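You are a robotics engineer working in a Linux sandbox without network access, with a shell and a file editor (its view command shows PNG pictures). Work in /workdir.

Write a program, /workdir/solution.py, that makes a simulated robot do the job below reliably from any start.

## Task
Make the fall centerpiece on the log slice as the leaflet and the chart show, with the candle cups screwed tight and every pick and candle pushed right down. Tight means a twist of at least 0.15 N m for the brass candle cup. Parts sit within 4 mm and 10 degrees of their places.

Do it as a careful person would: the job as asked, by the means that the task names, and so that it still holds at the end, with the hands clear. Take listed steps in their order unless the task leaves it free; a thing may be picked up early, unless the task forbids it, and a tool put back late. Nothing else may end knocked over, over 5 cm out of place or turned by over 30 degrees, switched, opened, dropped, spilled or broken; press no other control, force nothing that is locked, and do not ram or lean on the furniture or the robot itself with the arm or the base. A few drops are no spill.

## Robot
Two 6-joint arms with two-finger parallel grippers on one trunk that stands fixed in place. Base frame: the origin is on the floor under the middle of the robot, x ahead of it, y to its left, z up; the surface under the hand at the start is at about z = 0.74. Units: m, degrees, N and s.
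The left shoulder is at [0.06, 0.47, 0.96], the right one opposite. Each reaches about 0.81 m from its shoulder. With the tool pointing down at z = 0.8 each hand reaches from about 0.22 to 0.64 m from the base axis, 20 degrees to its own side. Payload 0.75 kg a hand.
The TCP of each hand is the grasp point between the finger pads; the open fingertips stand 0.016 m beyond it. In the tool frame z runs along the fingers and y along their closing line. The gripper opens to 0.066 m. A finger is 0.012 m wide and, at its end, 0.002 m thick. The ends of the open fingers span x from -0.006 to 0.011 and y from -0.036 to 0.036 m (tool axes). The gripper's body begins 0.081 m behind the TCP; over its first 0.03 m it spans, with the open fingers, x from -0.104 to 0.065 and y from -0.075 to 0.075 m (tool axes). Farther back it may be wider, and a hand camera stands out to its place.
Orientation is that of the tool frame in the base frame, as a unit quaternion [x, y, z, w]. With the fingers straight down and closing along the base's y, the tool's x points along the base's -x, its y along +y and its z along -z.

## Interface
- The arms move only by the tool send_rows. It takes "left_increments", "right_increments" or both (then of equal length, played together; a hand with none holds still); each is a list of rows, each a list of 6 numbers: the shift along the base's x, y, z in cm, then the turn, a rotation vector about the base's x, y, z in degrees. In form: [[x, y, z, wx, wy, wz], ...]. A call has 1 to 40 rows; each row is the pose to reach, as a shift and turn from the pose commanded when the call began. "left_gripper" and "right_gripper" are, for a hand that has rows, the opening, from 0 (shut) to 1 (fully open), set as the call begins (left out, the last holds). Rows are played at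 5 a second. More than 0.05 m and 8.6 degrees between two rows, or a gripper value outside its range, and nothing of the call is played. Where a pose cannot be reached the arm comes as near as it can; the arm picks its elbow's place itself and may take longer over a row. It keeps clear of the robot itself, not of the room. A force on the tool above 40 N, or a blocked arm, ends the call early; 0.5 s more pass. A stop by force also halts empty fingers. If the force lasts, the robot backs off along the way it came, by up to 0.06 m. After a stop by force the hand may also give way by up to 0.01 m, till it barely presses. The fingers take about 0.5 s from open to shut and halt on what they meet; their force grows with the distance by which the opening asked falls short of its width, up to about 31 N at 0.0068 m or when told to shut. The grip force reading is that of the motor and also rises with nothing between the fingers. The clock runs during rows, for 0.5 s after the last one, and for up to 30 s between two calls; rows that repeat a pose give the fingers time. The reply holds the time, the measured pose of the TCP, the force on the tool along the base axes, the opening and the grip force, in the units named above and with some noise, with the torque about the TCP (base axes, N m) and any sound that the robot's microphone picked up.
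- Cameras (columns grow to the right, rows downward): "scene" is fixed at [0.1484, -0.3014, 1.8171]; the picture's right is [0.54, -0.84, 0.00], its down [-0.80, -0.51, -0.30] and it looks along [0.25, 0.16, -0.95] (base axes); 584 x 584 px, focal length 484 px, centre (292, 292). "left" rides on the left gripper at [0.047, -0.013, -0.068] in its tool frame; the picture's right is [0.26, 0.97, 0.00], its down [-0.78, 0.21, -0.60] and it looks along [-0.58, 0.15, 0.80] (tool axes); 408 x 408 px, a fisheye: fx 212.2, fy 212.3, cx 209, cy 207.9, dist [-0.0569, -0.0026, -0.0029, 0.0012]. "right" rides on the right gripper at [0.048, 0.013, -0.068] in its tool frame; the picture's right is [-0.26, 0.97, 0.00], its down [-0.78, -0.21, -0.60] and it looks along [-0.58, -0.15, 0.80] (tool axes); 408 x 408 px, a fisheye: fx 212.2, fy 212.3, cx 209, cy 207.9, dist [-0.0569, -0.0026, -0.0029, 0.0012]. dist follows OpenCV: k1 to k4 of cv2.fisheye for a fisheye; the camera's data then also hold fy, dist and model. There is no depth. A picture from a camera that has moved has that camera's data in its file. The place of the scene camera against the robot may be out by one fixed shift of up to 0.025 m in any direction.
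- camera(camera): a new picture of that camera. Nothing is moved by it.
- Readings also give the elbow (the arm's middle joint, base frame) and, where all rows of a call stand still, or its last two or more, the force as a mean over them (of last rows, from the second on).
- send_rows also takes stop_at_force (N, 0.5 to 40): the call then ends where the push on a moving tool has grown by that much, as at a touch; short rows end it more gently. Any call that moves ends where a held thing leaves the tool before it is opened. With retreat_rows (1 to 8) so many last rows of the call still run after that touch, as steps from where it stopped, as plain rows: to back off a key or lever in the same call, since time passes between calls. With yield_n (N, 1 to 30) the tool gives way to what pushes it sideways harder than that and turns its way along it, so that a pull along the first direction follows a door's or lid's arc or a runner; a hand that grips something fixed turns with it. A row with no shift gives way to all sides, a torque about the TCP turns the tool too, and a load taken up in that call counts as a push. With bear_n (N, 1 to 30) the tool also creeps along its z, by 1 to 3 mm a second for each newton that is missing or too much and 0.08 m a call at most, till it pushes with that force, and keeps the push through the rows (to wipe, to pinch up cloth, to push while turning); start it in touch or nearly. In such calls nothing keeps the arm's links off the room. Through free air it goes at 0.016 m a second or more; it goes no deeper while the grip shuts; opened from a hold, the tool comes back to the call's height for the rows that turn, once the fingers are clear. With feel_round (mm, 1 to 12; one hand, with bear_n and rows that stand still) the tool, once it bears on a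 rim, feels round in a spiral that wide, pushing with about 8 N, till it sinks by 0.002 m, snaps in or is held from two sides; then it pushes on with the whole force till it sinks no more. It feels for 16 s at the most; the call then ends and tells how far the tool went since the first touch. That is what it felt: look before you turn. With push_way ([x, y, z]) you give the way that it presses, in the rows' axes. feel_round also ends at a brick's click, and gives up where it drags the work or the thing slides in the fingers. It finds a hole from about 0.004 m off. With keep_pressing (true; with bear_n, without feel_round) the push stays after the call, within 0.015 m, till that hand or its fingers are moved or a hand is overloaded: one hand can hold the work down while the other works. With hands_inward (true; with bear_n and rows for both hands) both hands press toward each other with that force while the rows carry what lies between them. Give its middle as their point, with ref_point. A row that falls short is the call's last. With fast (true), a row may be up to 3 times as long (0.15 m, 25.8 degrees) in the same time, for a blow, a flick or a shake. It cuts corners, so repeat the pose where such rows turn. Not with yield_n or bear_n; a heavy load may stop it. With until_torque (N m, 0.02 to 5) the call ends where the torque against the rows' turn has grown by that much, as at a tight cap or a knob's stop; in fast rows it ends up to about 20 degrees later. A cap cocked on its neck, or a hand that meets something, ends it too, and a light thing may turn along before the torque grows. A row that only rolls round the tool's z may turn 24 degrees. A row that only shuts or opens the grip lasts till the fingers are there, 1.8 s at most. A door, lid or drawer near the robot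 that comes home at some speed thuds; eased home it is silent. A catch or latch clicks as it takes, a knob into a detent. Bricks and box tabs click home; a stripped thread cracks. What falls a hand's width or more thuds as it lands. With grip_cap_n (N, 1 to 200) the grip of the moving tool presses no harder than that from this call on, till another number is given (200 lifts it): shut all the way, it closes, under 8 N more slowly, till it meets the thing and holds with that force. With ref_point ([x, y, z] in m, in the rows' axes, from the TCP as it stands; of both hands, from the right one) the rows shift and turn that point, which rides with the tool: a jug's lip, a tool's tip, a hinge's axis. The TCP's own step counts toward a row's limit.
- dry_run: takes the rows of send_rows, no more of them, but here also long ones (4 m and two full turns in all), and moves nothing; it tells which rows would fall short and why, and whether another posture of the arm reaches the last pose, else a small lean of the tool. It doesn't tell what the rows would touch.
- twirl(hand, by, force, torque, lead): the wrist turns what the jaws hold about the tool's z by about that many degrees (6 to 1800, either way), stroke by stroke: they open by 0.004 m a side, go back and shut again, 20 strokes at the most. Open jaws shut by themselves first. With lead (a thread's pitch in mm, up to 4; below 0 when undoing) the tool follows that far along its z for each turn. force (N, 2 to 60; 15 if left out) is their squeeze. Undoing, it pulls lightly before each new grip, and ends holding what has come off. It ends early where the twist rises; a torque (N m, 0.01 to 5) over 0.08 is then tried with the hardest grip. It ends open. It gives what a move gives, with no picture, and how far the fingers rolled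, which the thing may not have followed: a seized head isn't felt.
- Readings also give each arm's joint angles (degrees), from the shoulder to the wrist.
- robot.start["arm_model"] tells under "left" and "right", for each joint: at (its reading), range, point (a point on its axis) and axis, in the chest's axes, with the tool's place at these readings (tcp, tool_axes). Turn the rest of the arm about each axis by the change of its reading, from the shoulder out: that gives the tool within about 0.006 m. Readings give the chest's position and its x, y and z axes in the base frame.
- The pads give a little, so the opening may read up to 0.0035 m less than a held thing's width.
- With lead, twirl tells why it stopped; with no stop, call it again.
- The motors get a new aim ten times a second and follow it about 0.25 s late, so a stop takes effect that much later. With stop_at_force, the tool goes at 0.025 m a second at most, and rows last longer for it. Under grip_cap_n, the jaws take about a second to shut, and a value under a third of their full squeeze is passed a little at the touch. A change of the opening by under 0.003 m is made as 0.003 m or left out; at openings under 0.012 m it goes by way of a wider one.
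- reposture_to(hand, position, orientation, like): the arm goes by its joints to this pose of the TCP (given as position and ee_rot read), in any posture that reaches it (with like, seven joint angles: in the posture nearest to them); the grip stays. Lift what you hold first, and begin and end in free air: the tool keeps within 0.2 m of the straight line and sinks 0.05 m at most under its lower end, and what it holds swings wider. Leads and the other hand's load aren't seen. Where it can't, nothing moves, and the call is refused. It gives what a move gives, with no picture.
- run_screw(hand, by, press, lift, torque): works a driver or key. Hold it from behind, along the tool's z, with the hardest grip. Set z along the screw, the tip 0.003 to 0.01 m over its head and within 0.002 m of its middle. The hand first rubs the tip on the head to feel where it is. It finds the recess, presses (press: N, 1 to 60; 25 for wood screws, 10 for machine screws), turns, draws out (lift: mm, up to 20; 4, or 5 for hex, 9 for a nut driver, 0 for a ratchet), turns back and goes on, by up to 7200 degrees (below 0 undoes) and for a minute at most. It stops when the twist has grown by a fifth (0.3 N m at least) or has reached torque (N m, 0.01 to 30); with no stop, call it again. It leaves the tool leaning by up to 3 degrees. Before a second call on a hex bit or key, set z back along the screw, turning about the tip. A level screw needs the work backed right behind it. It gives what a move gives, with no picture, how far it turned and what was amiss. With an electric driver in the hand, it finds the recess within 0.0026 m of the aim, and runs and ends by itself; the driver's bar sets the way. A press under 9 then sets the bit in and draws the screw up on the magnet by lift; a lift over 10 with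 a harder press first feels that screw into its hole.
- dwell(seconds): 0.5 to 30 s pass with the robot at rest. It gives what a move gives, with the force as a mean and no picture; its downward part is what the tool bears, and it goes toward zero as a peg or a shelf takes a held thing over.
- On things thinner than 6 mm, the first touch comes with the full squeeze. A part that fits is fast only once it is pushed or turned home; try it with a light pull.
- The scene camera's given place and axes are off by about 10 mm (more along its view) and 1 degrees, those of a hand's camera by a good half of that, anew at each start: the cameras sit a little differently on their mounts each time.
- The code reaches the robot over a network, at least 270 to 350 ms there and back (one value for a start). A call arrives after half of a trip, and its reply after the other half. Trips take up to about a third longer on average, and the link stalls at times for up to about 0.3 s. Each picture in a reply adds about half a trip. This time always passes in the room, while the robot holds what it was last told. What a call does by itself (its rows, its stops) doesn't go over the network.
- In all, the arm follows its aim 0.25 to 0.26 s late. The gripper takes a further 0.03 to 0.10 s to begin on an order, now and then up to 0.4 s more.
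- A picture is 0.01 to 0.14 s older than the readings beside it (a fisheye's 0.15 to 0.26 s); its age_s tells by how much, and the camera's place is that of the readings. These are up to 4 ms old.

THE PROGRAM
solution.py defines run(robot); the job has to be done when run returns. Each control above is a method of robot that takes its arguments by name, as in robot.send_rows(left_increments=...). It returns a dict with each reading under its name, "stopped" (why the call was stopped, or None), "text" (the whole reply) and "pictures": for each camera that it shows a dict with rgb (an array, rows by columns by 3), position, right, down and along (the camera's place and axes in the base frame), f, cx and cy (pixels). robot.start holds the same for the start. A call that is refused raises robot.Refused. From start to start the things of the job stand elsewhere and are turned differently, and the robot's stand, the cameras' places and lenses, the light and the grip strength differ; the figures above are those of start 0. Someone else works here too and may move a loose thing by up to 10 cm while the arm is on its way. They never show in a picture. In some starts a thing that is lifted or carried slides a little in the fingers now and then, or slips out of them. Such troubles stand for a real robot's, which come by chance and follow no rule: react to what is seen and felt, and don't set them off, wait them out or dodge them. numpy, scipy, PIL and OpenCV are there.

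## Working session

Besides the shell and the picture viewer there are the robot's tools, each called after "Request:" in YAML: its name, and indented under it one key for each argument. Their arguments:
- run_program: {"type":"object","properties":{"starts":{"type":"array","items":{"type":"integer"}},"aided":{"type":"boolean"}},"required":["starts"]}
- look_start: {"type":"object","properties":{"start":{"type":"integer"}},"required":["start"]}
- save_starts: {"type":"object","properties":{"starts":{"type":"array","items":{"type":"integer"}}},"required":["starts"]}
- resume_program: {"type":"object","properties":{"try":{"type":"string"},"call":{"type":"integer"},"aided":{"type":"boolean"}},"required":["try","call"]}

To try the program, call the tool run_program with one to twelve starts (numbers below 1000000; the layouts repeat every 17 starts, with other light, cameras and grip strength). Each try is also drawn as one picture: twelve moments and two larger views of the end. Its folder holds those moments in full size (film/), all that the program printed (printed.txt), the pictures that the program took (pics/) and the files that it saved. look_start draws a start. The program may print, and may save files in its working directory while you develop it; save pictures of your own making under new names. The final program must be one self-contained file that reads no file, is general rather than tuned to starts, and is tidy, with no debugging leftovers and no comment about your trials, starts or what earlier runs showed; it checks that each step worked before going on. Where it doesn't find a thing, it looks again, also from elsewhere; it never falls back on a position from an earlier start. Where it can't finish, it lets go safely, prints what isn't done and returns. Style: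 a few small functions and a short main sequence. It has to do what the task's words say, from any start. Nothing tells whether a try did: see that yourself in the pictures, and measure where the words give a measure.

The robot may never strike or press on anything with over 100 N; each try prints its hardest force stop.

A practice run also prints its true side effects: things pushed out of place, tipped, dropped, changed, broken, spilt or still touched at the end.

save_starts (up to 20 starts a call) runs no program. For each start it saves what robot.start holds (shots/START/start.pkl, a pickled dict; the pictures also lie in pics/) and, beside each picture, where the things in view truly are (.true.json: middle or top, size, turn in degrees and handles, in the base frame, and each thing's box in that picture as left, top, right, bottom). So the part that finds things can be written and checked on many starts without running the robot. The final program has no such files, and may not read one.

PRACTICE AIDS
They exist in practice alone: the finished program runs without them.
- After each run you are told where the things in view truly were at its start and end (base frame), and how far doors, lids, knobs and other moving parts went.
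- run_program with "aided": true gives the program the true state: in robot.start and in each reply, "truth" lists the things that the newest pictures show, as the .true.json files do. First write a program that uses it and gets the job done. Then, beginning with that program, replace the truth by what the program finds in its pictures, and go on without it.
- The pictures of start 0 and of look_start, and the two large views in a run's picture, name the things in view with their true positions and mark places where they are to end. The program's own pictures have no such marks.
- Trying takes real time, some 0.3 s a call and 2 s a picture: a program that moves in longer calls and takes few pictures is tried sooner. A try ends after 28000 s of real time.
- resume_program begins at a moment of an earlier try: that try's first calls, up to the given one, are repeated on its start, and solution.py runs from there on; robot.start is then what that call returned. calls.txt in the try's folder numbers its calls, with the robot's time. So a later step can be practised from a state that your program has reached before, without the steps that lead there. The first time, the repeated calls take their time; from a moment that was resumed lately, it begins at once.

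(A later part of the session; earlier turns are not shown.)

```bash
cd /workdir && wc -l src/*.py && cat src/a_geometry.py src/b_arm.py
```

```text
  191 src/a_geometry.py
  179 src/b_arm.py
  178 src/c_log.py
   80 src/d_parts.py
  199 src/e_vision.py
   88 src/f_survey.py
  226 src/g_plan.py
  172 src/h_handle.py
   80 src/i_regrip.py
  174 src/j_insert.py
  109 src/k_main.py
 1676 total
"""Makes the fall centerpiece on the log slice."""
from functools import lru_cache

import cv2
import numpy as np
from scipy import ndimage
from scipy.optimize import least_squares
from scipy.spatial.distance import cdist
from scipy.spatial.transform import Rotation

TABLE_Z = 0.74
RACK_Z = 0.768
LOG_Z = 0.772
LOG_RADIUS = 0.15
UP = np.array([0.0, 0.0, 1.0])
STATION = np.array([0.33, 0.0, 1.04])  # where the hands meet


class Trouble(Exception):
    """A step did not work."""


# ---------------------------------------------------------------- geometry

def unit(v):
    v = np.asarray(v, float)
    return v / (np.linalg.norm(v, axis=-1, keepdims=True) + 1e-12)


def norm(v):
    return np.linalg.norm(v, axis=-1)


def angle(a, b):
    """Degrees between two directions."""
    return np.degrees(np.arccos(np.clip(np.sum(unit(a) * unit(b), -1), -1, 1)))


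def turn(vector):
    return cv2.Rodrigues(np.array(vector, float))[0]


def turn_vector(R):
    return cv2.Rodrigues(np.ascontiguousarray(R))[0].ravel()


def rot_y(a):
    c, s = np.cos(a), np.sin(a)
    return np.array([[c, 0, s], [0, 1, 0], [-s, 0, c]])


def rot_z(a):
    c, s = np.cos(a), np.sin(a)
    return np.array([[c, -s, 0], [s, c, 0], [0, 0, 1]])


def pose(p, R=np.eye(3)):
    T = np.eye(4)
    T[:3, :3], T[:3, 3] = R, p
    return T


def pose6(v):
    return pose(v[:3], turn(v[3:6]))


def inverse(T):
    return pose(-T[:3, :3].T @ T[:3, 3], T[:3, :3].T)


def apply(T, points):
    return np.asarray(points) @ T[:3, :3].T + T[:3, 3]


def shifted(T, by):
    return pose(T[:3, 3] + by, T[:3, :3])


def backed(T, by):
    return T @ pose([0, 0, -by])


def align(a, b):
    """The smallest turn that takes direction a to direction b."""
    return turn(unit(np.cross(a, b)) * np.radians(angle(a, b)))


def hand_turn(heading, lean=0.0):
    """Tool axes: fingers down, then leant by `lean` toward `heading`, the camera's way of looking."""
    return rot_z(np.radians(heading)) @ rot_y(np.radians(180 - lean))


def heading_of(v):
    return np.degrees(np.arctan2(v[1], v[0]))


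def level(heading):
    return np.array([np.cos(np.radians(heading)), np.sin(np.radians(heading)), 0.0])


def across(axis):
    """Two unit vectors square to the axis."""
    u = unit(np.cross(axis, UP if abs(axis[2]) < 0.9 else [1, 0, 0]))
    return u, np.cross(axis, u)


def ring(radius, degrees):
    """Points of the log's frame at these angles from the sign's slot."""
    a = np.radians(degrees)
    return -radius * np.c_[np.cos(a), np.sin(a), 0 * a]


HOLE_ANGLES = 32 + 26.9 * np.arange(6)
HOLES = ring(0.12, np.r_[0, HOLE_ANGLES, -HOLE_ANGLES])
STUDS = ring(0.042, [60, 180, -60])


# -------------------------------------------------------------- kinematics

SIDE = {"left": 1, "right": -1}
LINKS = np.array([[0, 0, 0], [0.05955, 0, 0.3], [0, 0, 0.2], [0, 0, 0.1], [0, 0, 0.1047], [0, 0, 0.0951]])
JOINT_TURNS = (rot_z, rot_y, rot_y, rot_z, rot_y, rot_z)
JOINT_LOW = np.radians([-170, -100, 30, -120, 14, -168])
JOINT_HIGH = np.radians([170, 67, 160, 120, 120, 168])
JOINT_PLAY = np.radians([0.25, 0.52, 0.32, 0.07, 0.1, 0.18])
STIFFNESS = np.array([73, 235, 280, 40, 87, 8.0])
MOUNTS = {"left": [0.0486, -0.0135, -0.0676, -0.5433, -0.4165, 1.264],
          "right": [0.0479, 0.0126, -0.0672, -0.4486, -0.5817, 1.7588]}


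def shoulder(hand):
    return np.array([0.06, 0.47 * SIDE[hand], 0.96])


def chain(hand, q):
    """The places of the joints, and the tool's pose."""
    R, points = np.eye(3), [shoulder(hand)]
    for joint, link, a in zip(JOINT_TURNS, LINKS, q):
        R = R @ joint(a)
        points.append(points[-1] + R @ link)
    return np.array(points), pose(points[-1], R)


def forward(hand, q):
    return chain(hand, q)[1]


def backward(hand, T):
    """Joint angles for a tool pose, elbow up; None beyond reach."""
    w = T[:3, 3] - 0.1998 * T[:3, 2] - shoulder(hand)
    upper, fore, bend = np.hypot(0.05955, 0.3), 0.3, np.arctan2(0.05955, 0.3)
    c = (w @ w - upper ** 2 - fore ** 2) / (2 * upper * fore)
    if abs(c) > 1:
        return None
    e = np.arccos(c)
    q1 = np.arctan2(w[1], w[0])
    q2 = np.arctan2(np.hypot(w[0], w[1]), w[2]) - np.arctan2(fore * np.sin(e), upper + fore * c) - bend
    M = (rot_z(q1) @ rot_y(q2 + e + bend)).T @ T[:3, :3]
    return np.array([q1, q2, e + bend, np.arctan2(M[1, 2], M[0, 2]),
                     np.arccos(np.clip(M[2, 2], -1, 1)), np.arctan2(M[2, 1], -M[2, 0])])


def reach(hand, T):
    """Joint angles for a pose that lies well within the joints' ranges, else None."""
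    q = backward(hand, T)
    return q if q is not None and (q > JOINT_LOW).all() and (q < JOINT_HIGH).all() else None


def joint_error(q, model):
    """True less read joint angles: fixed offsets, and a part that goes with the weight on each joint."""
    up = (rot_y(q[1] + q[2]) @ rot_z(q[3]) @ rot_y(q[4]))[2]
    fore = np.sin(q[1] + q[2])
    loads = [0, np.sin(q[1]), fore, fore * np.sin(q[3]) * np.sin(q[4]), up[0], 0]
    return model[:6] + model[12:18] * loads


def jacobian(hand, q, point):
    """How a point that rides on the tool, and the tool's turn, follow the joints (6 by 6)."""
    places, R, columns = chain(hand, q)[0], np.eye(3), []
    for joint, place, a in zip(JOINT_TURNS, places, q):
        axis = R[:, 1 if joint is rot_y else 2]
        columns.append(np.r_[np.cross(axis, point - place), axis])
        R = R @ joint(a)
    return np.array(columns).T


def sag(hand, q, push=0.0):
    """How far the joints have to be aimed beyond these angles to bear the arm's weight, less a downward push."""
    places, tool = chain(hand, q)
    upper = jacobian(hand, q, places[2])[2] * (np.arange(6) < 2)
    return (5.0 * upper + (6.6 - push) * jacobian(hand, q, apply(tool, [0, 0, -0.13]))[2]) / STIFFNESS
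# ------------------------------------------------------- arms and cameras

class View:
    """A picture from a hand's camera, and where the camera truly was."""

    def __init__(self, arm, picture):
        self.arm, self.q, self.rgb = arm, arm.q, picture["rgb"]
        self.hands = [(arm.other.tool, arm.other.width)]
        self.focal = np.array([picture["f"], picture["fy"]])
        self.centre = np.array([picture["cx"], picture["cy"]])
        self.dist = np.array(picture["dist"])
        u, _, v = np.linalg.svd(np.array([picture["right"], picture["down"], picture["along"]]).T)
        self.told = inverse(forward(arm.hand, arm.q)) @ pose(picture["position"], u @ v)
        self.tool, self.T = self.poses(arm.model)
        self.hands.append((self.tool, arm.width))

    def poses(self, model):
        """Where the tool and the camera were by this model of the arm's errors."""
        mount = pose6(MOUNTS[self.arm.hand])
        tool = forward(self.arm.hand, self.q + joint_error(self.q, model)) @ self.told @ inverse(mount)
        return tool, tool @ pose6(model[6:12]) @ mount

    def stretch(self, t):
        k, t2 = self.dist, t * t
        return 1 + t2 * (k[0] + t2 * (k[1] + t2 * (k[2] + t2 * k[3])))

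    def project(self, points, T=None):
        p = apply(inverse(self.T if T is None else T), points)
        r = np.hypot(p[..., 0], p[..., 1]) + 1e-12
        t = np.minimum(np.arctan2(r, p[..., 2]), 1.5)
        return p[..., :2] * (t * self.stretch(t) / r)[..., None] * self.focal + self.centre

    def rays(self, pixels):
        x = (np.asarray(pixels, float) - self.centre) / self.focal
        t = bent = norm(x) + 1e-12
        for _ in range(10):
            t = np.minimum(bent / self.stretch(t), 1.5)
        return np.concatenate([x * (np.sin(t) / bent)[..., None], np.cos(t)[..., None]], -1) @ self.T[:3, :3].T

    def on_level(self, pixels, z):
        d = self.rays(pixels)
        return self.T[:3, 3] + d * ((z - self.T[2, 3]) / np.minimum(d[..., 2], -1e-3))[..., None]


class Arm:
    """One arm, moved by its true pose: `model` holds the errors of its joints and of its camera's mount."""

    USUAL = np.r_[np.zeros(12), np.radians([0, 0.35, 0.1, 0.6, 0.65, 0])]
    SPREAD = np.r_[np.radians([2, 1.5, 1, 3, 3, 3]), [0.01] * 3, np.radians([0.5] * 3),
                   np.radians([0.001, 0.15, 0.2, 0.15, 0.15, 0.001])]

    def __init__(self, robot, hand):
        self.robot, self.hand = robot, hand
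        self.model = self.USUAL
        self.other = None
        self.white = np.full(3, 120.0)
        self.read(robot.start)
        self.aim = self.at_rest

    def read(self, reply):
        self.reply = reply
        self.q = np.radians(np.delete(reply[self.hand + "_joint angles"], 2))
        self.q[[0, 3, 5]] *= -SIDE[self.hand]
        told = pose(reply[self.hand + "_position"], Rotation.from_quat(reply[self.hand + "_ee_rot"]).as_matrix())
        finer = backward(self.hand, told)
        if finer is not None and np.abs(finer - self.q).max() < 0.02:
            self.q = finer
        self.width = reply[self.hand + "_gripper_width"]
        self.force = np.array(reply[self.hand + "_force"])

    @property
    def joints(self):
        return self.q + joint_error(self.q, self.model)

    @property
    def tool(self):
        return forward(self.hand, self.joints)

    @property
    def at_rest(self):
        """The joints' aims that keep the arm where it is."""
        return self.q + sag(self.hand, self.q)

    @property
    def camera_mount(self):
        return pose6(self.model[6:12]) @ pose6(MOUNTS[self.hand])

    def play(self, aims, opening=None, **options):
        """Aims the joints at these angles, one set a row. False if the arm was stopped or fell short."""
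        if opening is not None:
            options[self.hand + "_gripper"] = float(np.clip(opening / 0.066, 0, 1))
        for first in range(0, len(aims), 40):
            start = forward(self.hand, self.aim)
            rows = [np.r_[100 * (T[:3, 3] - start[:3, 3]), np.degrees(turn_vector(T[:3, :3] @ start[:3, :3].T))].tolist()
                    for T in (forward(self.hand, q) for q in aims[first:first + 40])]
            try:
                reply = self.robot.send_rows(**{self.hand + "_increments": rows}, **options)
            except self.robot.Refused as refusal:
                raise Trouble("a move was refused (%s)" % refusal)
            self.read(reply)
            self.other.read(reply)
            self.aim = aims[first:first + 40][-1]
            if "out of reach" in reply["text"]: note("OUT OF REACH", extra(reply))
            if reply["stopped"]:  # a stop takes back the aims of both arms
                self.other.aim = self.other.at_rest
            if reply["stopped"] or "out of reach" in reply["text"]:
                self.aim = self.at_rest
                return False
        return True

    def look(self):
        return View(self, self.robot.camera(camera=self.hand)["pictures"][self.hand])

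    def follow(self, path, rest=1, push=0.0, **options):
        """Takes the joints from the first of these true angles through the rest, each aimed ahead by its
        friction, with a downward push of so many newtons. False if the arm was stopped."""
        path = np.array([q - joint_error(q, self.model) for q in path])
        slack, aims = np.clip(self.aim - self.at_rest, -JOINT_PLAY - 0.008, JOINT_PLAY + 0.008), [self.aim]
        for q, step, left in zip(path[1:], np.diff(path, axis=0), path[-1] - path):
            way = np.sign(np.where(np.abs(step) > 0.002, step, left * (np.abs(left) > 0.6 * JOINT_PLAY)))
            slack = np.where((way != 0) & (slack * way < JOINT_PLAY), JOINT_PLAY * way, slack)
            aim = q + sag(self.hand, q, push) + slack
            change = inverse(forward(self.hand, aims[-1])) @ forward(self.hand, aim)
            count = int(max(norm(change[:3, 3]) / 0.035, norm(turn_vector(change[:3, :3])) / 0.125)) + 1
            aims += list(np.linspace(aims[-1], aim, count + 1)[1:])
        return self.play(aims[1:] + aims[-1:] * rest, **options)

    def swing(self, q, **options):
        """Moves by the joints, in free air."""
        start = self.joints
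        poses = [forward(self.hand, start + s * (q - start)) for s in np.linspace(0, 1, 11)]
        need = max(max(norm(b[:3, 3] - a[:3, 3]) / 0.024, norm(turn_vector(b[:3, :3] @ a[:3, :3].T)) / 0.085)
                   for a, b in zip(poses, poses[1:]))
        self.aim = np.clip(self.aim, self.at_rest - JOINT_PLAY - 0.012, self.at_rest + JOINT_PLAY + 0.012)
        return self.follow([start + s * (q - start) for s in eased(int(10 * need) + 2)], **options)

    def line(self, T, step=0.012, **options):
        """Moves the tool along a straight line."""
        start = self.tool
        shift, twist = T[:3, 3] - start[:3, 3], turn_vector(T[:3, :3] @ start[:3, :3].T)
        count = int(max(norm(shift) / step, norm(twist) / 0.08)) + 1
        path = [backward(self.hand, pose(start[:3, 3] + s * shift, turn(s * twist) @ start[:3, :3])) for s in eased(count)]
        if any(q is None for q in path):
            raise Trouble("the way is out of reach")
        return self.follow(path, **options)

    def nudge(self, change, rest=2):
        """Changes the joints' aims by a little."""
        return self.play([self.aim + change / 2] + [self.aim + change] * rest)

    def steer(self, point, goal, down=0.0, push=0.0):
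        """Joint change that brings a point of the tool over the goal, chiefly by the wrist, which has little
        friction, takes it `down` by so much and adds so many newtons of push."""
        place = apply(self.tool, point)
        J = jacobian(self.hand, self.joints, place)
        freedom = np.array([0.15, 0.02, 0.02, 1, 1, 0.01])
        aside = freedom * (J[:2].T @ np.linalg.solve(J[:2] * freedom @ J[:2].T, 0.6 * (goal - place)[:2]))
        sink = J.T @ np.linalg.solve(J @ J.T + np.diag([1e-6] * 3 + [1e-2] * 3), [0, 0, -down, 0, 0, 0])
        return aside + sink - J[2] * push / STIFFNESS

    def lower(self, point, goal, force=5.0):
        """Lets a point of the tool straight down to the goal; stops where it meets something. Gives its height."""
        for _ in range(40):
            height = apply(self.tool, point)[2]
            off = norm((apply(self.tool, point) - goal)[:2])
            if self.force[2] > force or height < goal[2] + 0.0005:
                break
            self.nudge(self.steer(point, goal, min(height - goal[2] + 0.0005, 0.0008 if off > 0.0012 else 0.0025)))
        return apply(self.tool, point)[2]

    def grip(self, opening, force=200):
        """Opens or shuts the fingers; gives the opening that they come to."""
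        self.play([self.aim] * 3, opening=opening, grip_cap_n=force)
        return self.width


def eased(count):
    s = np.linspace(0, 1, count + 1)
    return 0.5 * s + 0.25 * (1 - np.cos(np.pi * s))
```

```bash
cd /workdir && cat src/g_plan.py src/h_handle.py
```

```text
# ---------------------------------------------------- the table, and planning

LEANS = (-35, -25, -15, -7, 0, 7, 14, 21, 27, 32, 37, 42, 50, 60)
SLANTS = (0, -10, 10, -20, 20)  # sideways, for picks
GIVE = 4  # degrees that a part may lean as it goes in
REGRIP, HALT, HOPELESS = 12, 12, 60  # costs, on a scale where a millimetre too near to something counts 1


class Seat:
    """Where a part belongs: its mouth in the log's frame, and how deep the part's tip goes in."""

    def __init__(self, kind, mouth, depth):
        self.kind, self.mouth, self.depth = kind, np.array(mouth), depth


class Scene:
    """What is known of the table: the log, the parts, their seats, and whatever else is in the way."""

    def __init__(self, log):
        self.log, self.parts, self.bad_grasps, self.surveys = log, [], [], 0
        chart = 2 * (WHITE_ROSE, PUMPKIN, CONE, RED_ROSE, PUMPKIN, HYDRANGEA)
        seats = [Seat(kind, hole, 0.02) for kind, hole in zip((SIGN,) + chart, HOLES)]
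        seats += [Seat(CUP, stud + 0.008 * UP, 0.0045) for stud in STUDS]
        seats += [Seat(CANDLE, stud + 0.033 * UP, 0.0205) for stud in STUDS]
        self.seats = sorted(seats, key=lambda seat: (KINDS.index(seat.kind), -round(seat.mouth[0], 3), seat.mouth[1]))

    def update(self, parts, relief):
        self.parts = parts
        log = self.log
        self.back = max([log[0, 3] + 0.18] + [part.centre[0] + 0.05 for part in parts])
        self.corner, self.step, heights, racks = relief
        cells = self.corner[:2] + self.step * np.moveaxis(np.indices(heights.shape), 0, -1)
        heights = np.where(norm(cells - log[:2, 3]) < 0.185, TABLE_Z, ndimage.grey_erosion(heights, 3))
        for part in parts:
            heights[norm(cells - part.centre[:2]) < (0.055 if part.centre[2] > RACK_Z else 0.04)] = TABLE_Z
        heights[racks] = np.maximum(heights[racks], RACK_Z)
        free = TABLE_Z + self.step * np.arange(40) > (heights - 1.0 * (heights < TABLE_Z + 0.008))[..., None]
        self.room = np.float32(self.step * (ndimage.distance_transform_edt(free) - ndimage.distance_transform_edt(~free)))

    def seated(self, seat, spin=90):
        """The pose of a part in its seat."""
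        return self.log @ pose(seat.mouth + (seat.kind.tip[2] - seat.depth) * UP, hand_turn(spin))

    def move_log(self, log):
        for part in self.parts:
            if part.seat:
                part.T = log @ inverse(self.log) @ part.T
        self.log = log

    def clearance(self, points, skip=None):
        """How far each set of points (the last axis but one) stays from everything."""
        x, z = points[..., 0], points[..., 2]
        cell = np.clip(np.rint((points - self.corner) / self.step).astype(int), 0, np.array(self.room.shape) - 1)
        gaps = [z - TABLE_Z + 0.005, self.room[cell[..., 0], cell[..., 1], cell[..., 2]] + 0.002,
                np.maximum(z - LOG_Z + 0.005, norm(points[..., :2] - self.log[:2, 3]) - LOG_RADIUS),
                np.maximum(self.back + 0.47 * (z - TABLE_Z) - x, z - 1.0)]
        gap = np.min(gaps, 0)
        for part in self.parts:
            near = norm(points - part.centre) < 0.1
            if part is not skip and near.any():
                for shape in (part.kind.head, part.kind.foot):
                    gap[near] = np.minimum(gap[near], distance_to(shape, part.T, points[near]))
        return gap.min(-1)


def finger_points(opening, levels=(14, 8, 0, -10, -20, -32, -45, -62), across=3):
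    """Points on the fingers, in the tool's frame; the opening and the levels along z are in mm."""
    z, half_width, thickness = (-45, -20, 0, 8, 14), (27, 18, 10, 9, 7), (28, 20, 10, 4, 2)
    return np.vstack([block(np.linspace(-1, 1, across) * np.interp(level, z, half_width),
                            side * (opening / 2 + np.linspace(0, np.interp(level, z, thickness), across - 1)), level)
                      for level in levels for side in (-1, 1)])


@lru_cache(maxsize=None)
def hand_points(*openings):
    """Points on the hand, in the tool's frame, with the fingers at these openings in mm."""
    rail = block((-22, 0, 22), np.linspace(-78, 78, 10), (-100, -78))
    cameras = block((30, 48, 65), np.linspace(-32, 32, 5), (-100, -85, -70))
    mount = block(np.linspace(-115, -40, 5), (-30, -10, 10, 30), (-140, -98))
    wrist = solid(*[(z, 40) for z in (-125, -160, -200)])[::2]
    return np.vstack([finger_points(opening) for opening in openings] + [rail, cameras, mount, wrist])


def opening_for(kind, hold, spare=0):
    """The opening, in mm, that a part held so takes up, and some to spare."""
    return min(round(1000 * np.ptp(apply(hold, kind.head)[:, 1])) + spare, 66)


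def gap_to_trunk(arm, q):
    """How much nearer the robot would let this hand come to its own platform and to the shoulder's foot."""
    q = q - joint_error(q, arm.model)
    x, y, z = apply(forward(arm.hand, q + sag(arm.hand, q)), hand_points(66)).T
    beyond = np.c_[np.r_[x - 0.166, np.hypot(x - 0.06, abs(y) - 0.47) - 0.088], np.r_[z - 0.824, z - 0.9]]
    return (norm(np.maximum(beyond, 0)) + np.minimum(beyond.max(1), 0)).min() - 0.013


def awkwardness(arm, T, rise):
    """The cost of a posture from which the hand has to rise; infinite beyond reach."""
    q = reach(arm.hand, T)
    if q is None or reach(arm.hand, shifted(T, rise * UP)) is None:
        return np.inf
    lean = angle(T[:3, 2], -UP)
    strain = np.maximum(0, [40, 32, -100, -160] - np.degrees([q[2], q[4], -abs(q[3]), -abs(q[5])])) @ [0.25, 0.3, 0.1, 0.3]
    if T[0, 3] < 0.34:
        strain += crowding(gap_to_trunk(arm, q))
    return strain + 0.1 * lean + 0.01 * max(0, lean - 25) ** 2


def crowding(gap):
    """The cost of coming this near to something."""
    return np.maximum(0, 9 - 1000 * gap) + 4 * np.maximum(0, 2 - 1000 * gap)


def pose_costs(scene, arm, part, poses, holds, spare, rise):
    """The cost of each pose for a hand that holds the part so, or opens round it."""
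    costs = np.array([awkwardness(arm, T, rise) for T in poses])
    fit = np.flatnonzero(np.isfinite(costs))
    if len(fit):
        points = [apply(poses[i], hand_points(*(opening_for(part.kind, holds[i], s) for s in (spare, 0)))) for i in fit]
        costs[fit] += crowding(scene.clearance(np.array(points), part))
    return costs


def gap_round(kind, hold, opening, way=UP):
    """How near the hand comes to a part as it slides over it along `way`, a direction in the tool's axes."""
    points = np.vstack([hand_points(opening) - back * way for back in (0, 0.01)])
    return min(distance_to(shape, hold, points).min() for shape in (kind.head, kind.foot))


def way_out(T):
    """The way by which the fingers slide off what is between them: upward, in their own plane."""
    return unit(UP - T[2, 1] * T[:3, 1])


def slants(kind):
    return [turn([np.radians(slant), 0, 0]) for slant in (SLANTS if kind.is_pick else [0])]


def grasps(scene, arm, part):
    """Ways to grip a part where it is, the best first: (cost, the tool's pose)."""
    kind = part.kind
    first = heading_of(part.T[:3, 0] if part.tilt < 8 else part.axis)
    point = part.centre + [0.004 * (part.centre[0] < 0.21), 0, 0.003 * kind.is_pick]
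    poses = [pose(point, hand_turn(first + heading, lean) @ slant)
             for heading in range(0, 360, 90 if kind is SIGN else 15) for lean in LEANS
             for slant in slants(kind)[:5 if part.tilt < 8 else 1]]
    holds = [inverse(T) @ part.T for T in poses]
    costs = pose_costs(scene, arm, part, poses, holds, 18, 0.04)
    for i in np.flatnonzero(costs < HOPELESS):
        T, hold = poses[i], holds[i]
        costs[i] += (20 if kind.is_pick else 600) * hold[1, 2] ** 2
        costs[i] += crowding(gap_round(kind, hold, opening_for(kind, hold, 18), -way_out(T) @ T[:3, :3]) + 0.004)
        costs[i] += 10 * sum(norm(bad[:3, 3] - part.centre) < 0.02 and angle(T[:3, 0], bad[:3, 0]) < 25
                             for bad in scene.bad_grasps)
    return [(costs[i], poses[i]) for i in np.argsort(costs) if costs[i] < HOPELESS]


def placing(scene, arm, part, hold, seat, give=0):
    """The best way to seat a part that is held so, if need be with a lean of `give` degrees: (cost, the tool's pose)."""
    tip = part.kind.tip
    leans = [np.zeros(3)] + (list(np.radians(give) * directions(12)) if give else [])
    upright = [scene.seated(seat, spin) for spin in ([90] if part.kind is SIGN else range(0, 360, 10))]
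    poses = [T @ pose(tip, turn(lean)) @ pose(-tip) @ inverse(hold) for lean in leans for T in upright]
    costs = pose_costs(scene, arm, part, poses, [hold] * len(poses), 8, seat.depth + 0.02)
    costs[len(upright):] += give
    return costs.min() + 20 * hold[1, 2] ** 2, poses[costs.argmin()]


def upright_holds(kind):
    return [inverse(pose([0, 0, -0.003 * kind.is_pick], rot_z(spin) @ rot_y(-np.radians(lean)) @ slant))
            for lean in LEANS for slant in slants(kind) for spin in ((0, np.pi) if kind is SIGN else (0,))]


def best_hold(scene, arm, part, seat):
    """The hold from which a part is best seated: (cost, hold)."""
    return min(((placing(scene, arm, part, hold, seat)[0], hold) for hold in upright_holds(part.kind)),
               key=lambda option: option[0])


def plan_move(scene, arm, part, seat):
    """The best grasp for taking a part to a seat with one arm, regripped on the way if need be: (cost, pose)."""
    options = grasps(scene, arm, part)
    if not options:
        return np.inf, None
    least = best_hold(scene, arm, part, seat)[0]
    best, known = (options[0][0] + least + REGRIP + HOPELESS * (part.kind in (CUP, CANDLE)), options[0][1]), {}
    for cost, T in options:
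        if cost + least >= best[0]:
            break
        hold = inverse(T) @ part.T
        key = tuple(np.rint(20 * hold[:3, 1:3] if part.kind is SIGN else 20 * hold[:3, 2]).ravel())
        if key not in known:
            known[key] = placing(scene, arm, part, hold, seat)[0]
        if cost + known[key] < best[0]:
            best = (cost + known[key], T)
    return best


def halts(scene, seat):
    """Free places on the log where one hand can leave a part for the other."""
    if seat.kind is CUP:
        return [Seat(CUP, point, 0.0) for point in ring(0.09, [-90, -45, 0, 45, 90])]
    alike = [s for s in scene.seats if s.kind is seat.kind or s.kind.is_pick and seat.kind.is_pick]
    return [Seat(seat.kind, s.mouth, s.depth) for s in alike if s is not seat
            and all(norm(part.centre - scene.seated(s)[:3, 3]) > 0.03 for part in scene.parts if part.kind is not CUP)]


def plan(scene, arms, part, seat):
    """Which arm takes a part next, by what grasp and where to: to its seat, or to a halt on the way."""
    options = [plan_move(scene, arm, part, seat) + (arm, seat) for arm in arms]
    near, far = sorted(arms, key=lambda arm: norm(part.centre - shoulder(arm.hand)))
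    if min(option[0] for option in options) > HALT:
        def remoteness(halt):
            return max(norm(scene.seated(halt)[:3, 3] - shoulder(arm.hand)) for arm in arms)

        for halt in sorted(halts(scene, seat), key=remoteness)[:3]:
            cost, grasp = plan_move(scene, near, part, halt)
            now, part.T = part.T, scene.seated(halt)
            onward = min(plan_move(scene, arm, part, seat)[0] for arm in (far, near))
            part.T = now
            options.append((cost + HALT + onward, grasp, near, halt))
    cost, grasp, arm, goal = min(options, key=lambda option: option[0])
    if cost > 2 * HOPELESS:
        raise Trouble("no way to take the %s to its place" % part.kind.name)
    note("plan", part.kind.name, arm.hand, "halt" * (goal is not seat), np.round([o[0] for o in options], 1))
    return arm, grasp, goal
# ------------------------------------------------- taking and holding parts

def sight_holes(scene, view, point):
    """Corrects the log's pose by the open holes in a picture, chiefly by those near a point. False if it shows none."""
    spots = apply(inverse(scene.log), view.on_level(dark_spots(view.rgb), LOG_Z))
    filled = [part.seat.mouth for part in scene.parts if part.seat]
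    pairs = [(hole, spot) for hole in HOLES for spot in spots
             if norm(spot - hole) < 0.03 and all(norm(mouth - hole) > 0.01 for mouth in filled)]
    holes, spots = np.reshape(pairs, (-1, 2, 3)).transpose(1, 0, 2)
    gaps = cdist(spots - holes, spots - holes)
    votes = (gaps < 0.005).sum(1) - norm(spots - holes) / 0.014
    if votes.max(initial=0) <= 0:
        return False
    holes, spots = (points[gaps[votes.argmax()] < 0.01] for points in (holes, spots))
    trust = 1 / (0.0003 + 0.01 * norm(holes - point))[:, None]
    x = least_squares(lambda x: np.r_[(trust * (holes @ rot_z(x[2]).T + np.r_[x[:2], 0] - spots)).ravel(), x * [100, 100, 30]],
                      np.zeros(3), loss="soft_l1").x
    note("  holes", cdist(holes, HOLES).argmin(1), (1000 * x).round(1))
    scene.move_log(scene.log @ pose(np.r_[x[:2], 0], rot_z(x[2])))
    return True


def travel(scene, arm, T, load=(), **options):
    """Goes up, over and down to a pose, or as near as it can; `load`: points of what the hand holds."""
    cloud = np.vstack([hand_points(round(1000 * arm.width)), np.reshape(load, (-1, 3))])
    top = height = max(apply(part.T, part.kind.head)[:, 2].max() for part in scene.parts) + 0.02

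    def raised(T, height):
        q = within_reach(arm, T, T[2, 3] + height - apply(T, cloud)[:, 2].min())
        if q is None:
            raise Trouble("the way is out of reach")
        return q

    for _ in range(4):
        start, end = raised(arm.tool, height), raised(T, height)
        dip = top - min(apply(forward(arm.hand, q), cloud)[:, 2].min() for q in np.linspace(start, end, 12))
        if dip < 0.005:
            break
        height += dip
    moved = np.abs(start - arm.joints).max() < 0.01 or arm.line(forward(arm.hand, start), step=0.02)
    if not (moved and arm.swing(end, **options) and arm.line(forward(arm.hand, raised(T, 0)), step=0.015, rest=3)):
        raise Trouble("the arm was stopped on its way")


def displacement(part, view):
    """How far a picture shows a part to be from where it is thought, level; None if it isn't there."""
    kind = part.kind
    hidden = solid((50, 12), (79, 12)) if kind is CANDLE else None
    T, likeness = fit_solids([Patch(view, part.centre, 0.07 if kind is CANDLE else 0.045)],
                             [(kind.colour, kind.head, hidden)], part.T)
    sight = unit(T[:3, 3] - view.T[:3, 3])
    ways = [unit(np.cross(sight, part.axis))] if kind is CANDLE else across(sight)
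    change = sum(way * (way @ (T[:3, 3] - part.centre)) for way in ways)
    note("  there: likeness %.2f change" % likeness, (1000 * change).round(1))
    return change * [1, 1, 0] if likeness > 0.4 and norm(change) < 0.008 else None


def is_there(scene, arm, part):
    """Whether a part that was just let go is seen in its place, from where the hand is or else from farther off."""
    if displacement(part, arm.look()) is not None:
        return True
    poses = [camera_pose(arm, part.centre, heading, 35, 0, 0.27, (-0.1, 0, 1)) for heading in (0, 35, -35, 180, 145, -145)]
    travel(scene, arm, min(poses, key=lambda T: awkwardness(arm, T, 0)))
    return displacement(part, arm.look()) is not None


def reach_for(scene, arm, part, grasp):
    """Brings the open fingers down round a part, after a last look at it; gives its pose in the tool's frame."""
    hold, out = inverse(grasp) @ part.T, way_out(grasp)
    scene.bad_grasps.append(grasp)  # till it has proved good
    park(arm.other)
    travel(scene, arm, shifted(grasp, 0.075 * out), opening=opening_for(part.kind, hold, 18) / 1000, grip_cap_n=200)
    view = arm.look()
    if part.seat:
        sight_holes(scene, view, part.seat.mouth)
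    change = displacement(part, view)
    if change is None:
        raise Trouble("the %s is not where it was" % part.kind.name)
    part.T = shifted(part.T, change)
    grasp = part.T @ inverse(hold)
    arm.line(shifted(grasp, 0.04 * out))
    arm.line(shifted(grasp, 0.008 * out), step=0.006, stop_at_force=12)
    if arm.lower(np.zeros(3), grasp[:3, 3], force=8) > grasp[2, 3] + 0.004:
        st(arm, "  met")
        raise Trouble("the fingers met something beside the %s" % part.kind.name)
    scene.bad_grasps.pop()
    return inverse(arm.tool) @ part.T


def take(scene, arm, part, grasp):
    """Grips a part and lifts it out; one that lies loose is gripped lightly, so that it keeps its shape."""
    hold = reach_for(scene, arm, part, grasp)
    st(arm, "  at part")
    arm.grip(0, part.kind.squeeze * (0.5 if part.tilt > 50 else 1))
    st(arm, "  gripped")
    part.arm, part.hold, part.seat = arm, shifted(hold, [0, -hold[1, 3], 0]), None
    free = arm.line(shifted(arm.tool, 0.04 * UP), step=0.005, stop_at_force=25)
    st(arm, "  lifted")
    note("  pre", (1e3 * hold[:3, 3]).round(1), hold[:3, 2].round(3))
    if not free or not holding(arm, part.kind):
        scene.bad_grasps.append(grasp)
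        part.arm = None
        raise Trouble("the %s did not come up with the hand" % part.kind.name)


def holding(arm, kind):
    return arm.width > (0.002 if kind is SIGN else 0.008)


def check_held(part):
    if not holding(part.arm, part.kind):
        part.arm = None
        raise Trouble("the %s is not in the fingers" % part.kind.name)


def measure(scene, part):
    """Shows a held part to the other hand's camera from all round, to learn just how it is held."""
    arm, watcher, kind = part.arm, part.arm.other, part.kind
    foot = apply(part.hold, kind.tip - [0, 0, 0.01])
    places = [at_station(arm, roll * np.sign(arm.joints[5]), foot) for roll in (140, 70, 0, -70, -140)]
    park(watcher)
    travel(scene, arm, backed(places[0], 0.08), apply(part.hold, kind.body))
    check_held(part)
    watcher.swing(backward(watcher.hand, at_station(watcher, None, [0.02, 0, 0.075])), rest=3, opening=0.066)
    background, patches = watcher.look(), []
    for T in places:
        arm.swing(backward(arm.hand, T), rest=3)
        check_held(part)
        patch, empty = (Patch(view, foot, 0.055 if kind is CANDLE else 0.038, arm.tool, 72)
                        for view in (watcher.look(), background))
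        patch.leave_out(empty, [kind.foot_colour, kind.colour] if kind is SIGN else [kind.foot_colour])
        patches.append(patch)
    keep(patches, kind, part.hold)
    part.hold = fit_hold(patches, kind, part.hold)


def fit_hold(patches, kind, hold):
    """The pose in the hand that the patches show; the one assumed so far if they don't show it well."""
    start, turns = hold, (5, 5, 0)
    pieces = {CUP: [("brass", kind.body, None)],
              SIGN: [("wood", kind.foot, kind.head), ("slate", kind.head, kind.foot)],
              CANDLE: [("brass", kind.foot, solid((0, 13), (25, 13)))]}.get(kind)
    if kind.is_pick:
        ways = directions(3000)
        way, _ = stem_direction(patches, kind, hold[:3, 3], ways[angle(ways, hold[:3, 2]) < 60])
        start, turns = pointed(hold, way), (15, 15, 0)
        pieces = [("green", kind.foot, np.vstack([1.1 * kind.head, solid((1000 * kind.tip[2] - 19, 9))]))]
    fitted, likeness = fit_solids(patches, pieces, start, turns, (0.003, 0.0015, 0.0008), shift=0.005, slack=0.003)
    note("  hold: likeness %.2f centre" % likeness, (1000 * fitted[:3, 3]).round(1), "tip", (1000 * apply(fitted, kind.tip)).round(1), "axis", fitted[:3, 2].round(3))
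    return fitted if likeness > 0.3 else hold


def let_go(part):
    arm, part.arm = part.arm, None
    arm.grip(opening_for(part.kind, part.hold, 8) / 1000)
    arm.line(shifted(arm.tool, 0.04 * way_out(arm.tool)), step=0.006)


def set_down(scene, part):
    """Leaves a held part on a free spot of the table, on its foot if the hold allows."""
    arm, body = part.arm, apply(part.hold, part.kind.body)
    upright = align(part.hold[:3, 2], UP + 1e-6) if part.hold[2, 2] > 0.7 else np.eye(3)
    height = TABLE_Z + max((body @ upright[2]).max(), 0.02)
    spots = scene.log[:3, 3] * [1, 1, 0] + block(np.arange(-140, 90, 25), SIDE[arm.hand] * np.arange(200, 520, 25), 0)
    room = scene.clearance(spots[:, None] + solid((790, 0), (790, 35), (790, 60)), part)
    poses = [pose(spot + height * UP, hand_turn(heading) @ upright) for spot in spots for heading in range(0, 360, 60)]
    costs = pose_costs(scene, arm, part, poses, [part.hold] * len(poses), 8, 0.06) - 1000 * np.repeat(room, 6)
    T = poses[costs.argmin()]
    park(arm.other)
    travel(scene, arm, shifted(T, 0.025 * UP), body)
    arm.lower(np.zeros(3), T[:3, 3] - 0.01 * UP, force=4)
    let_go(part)
```

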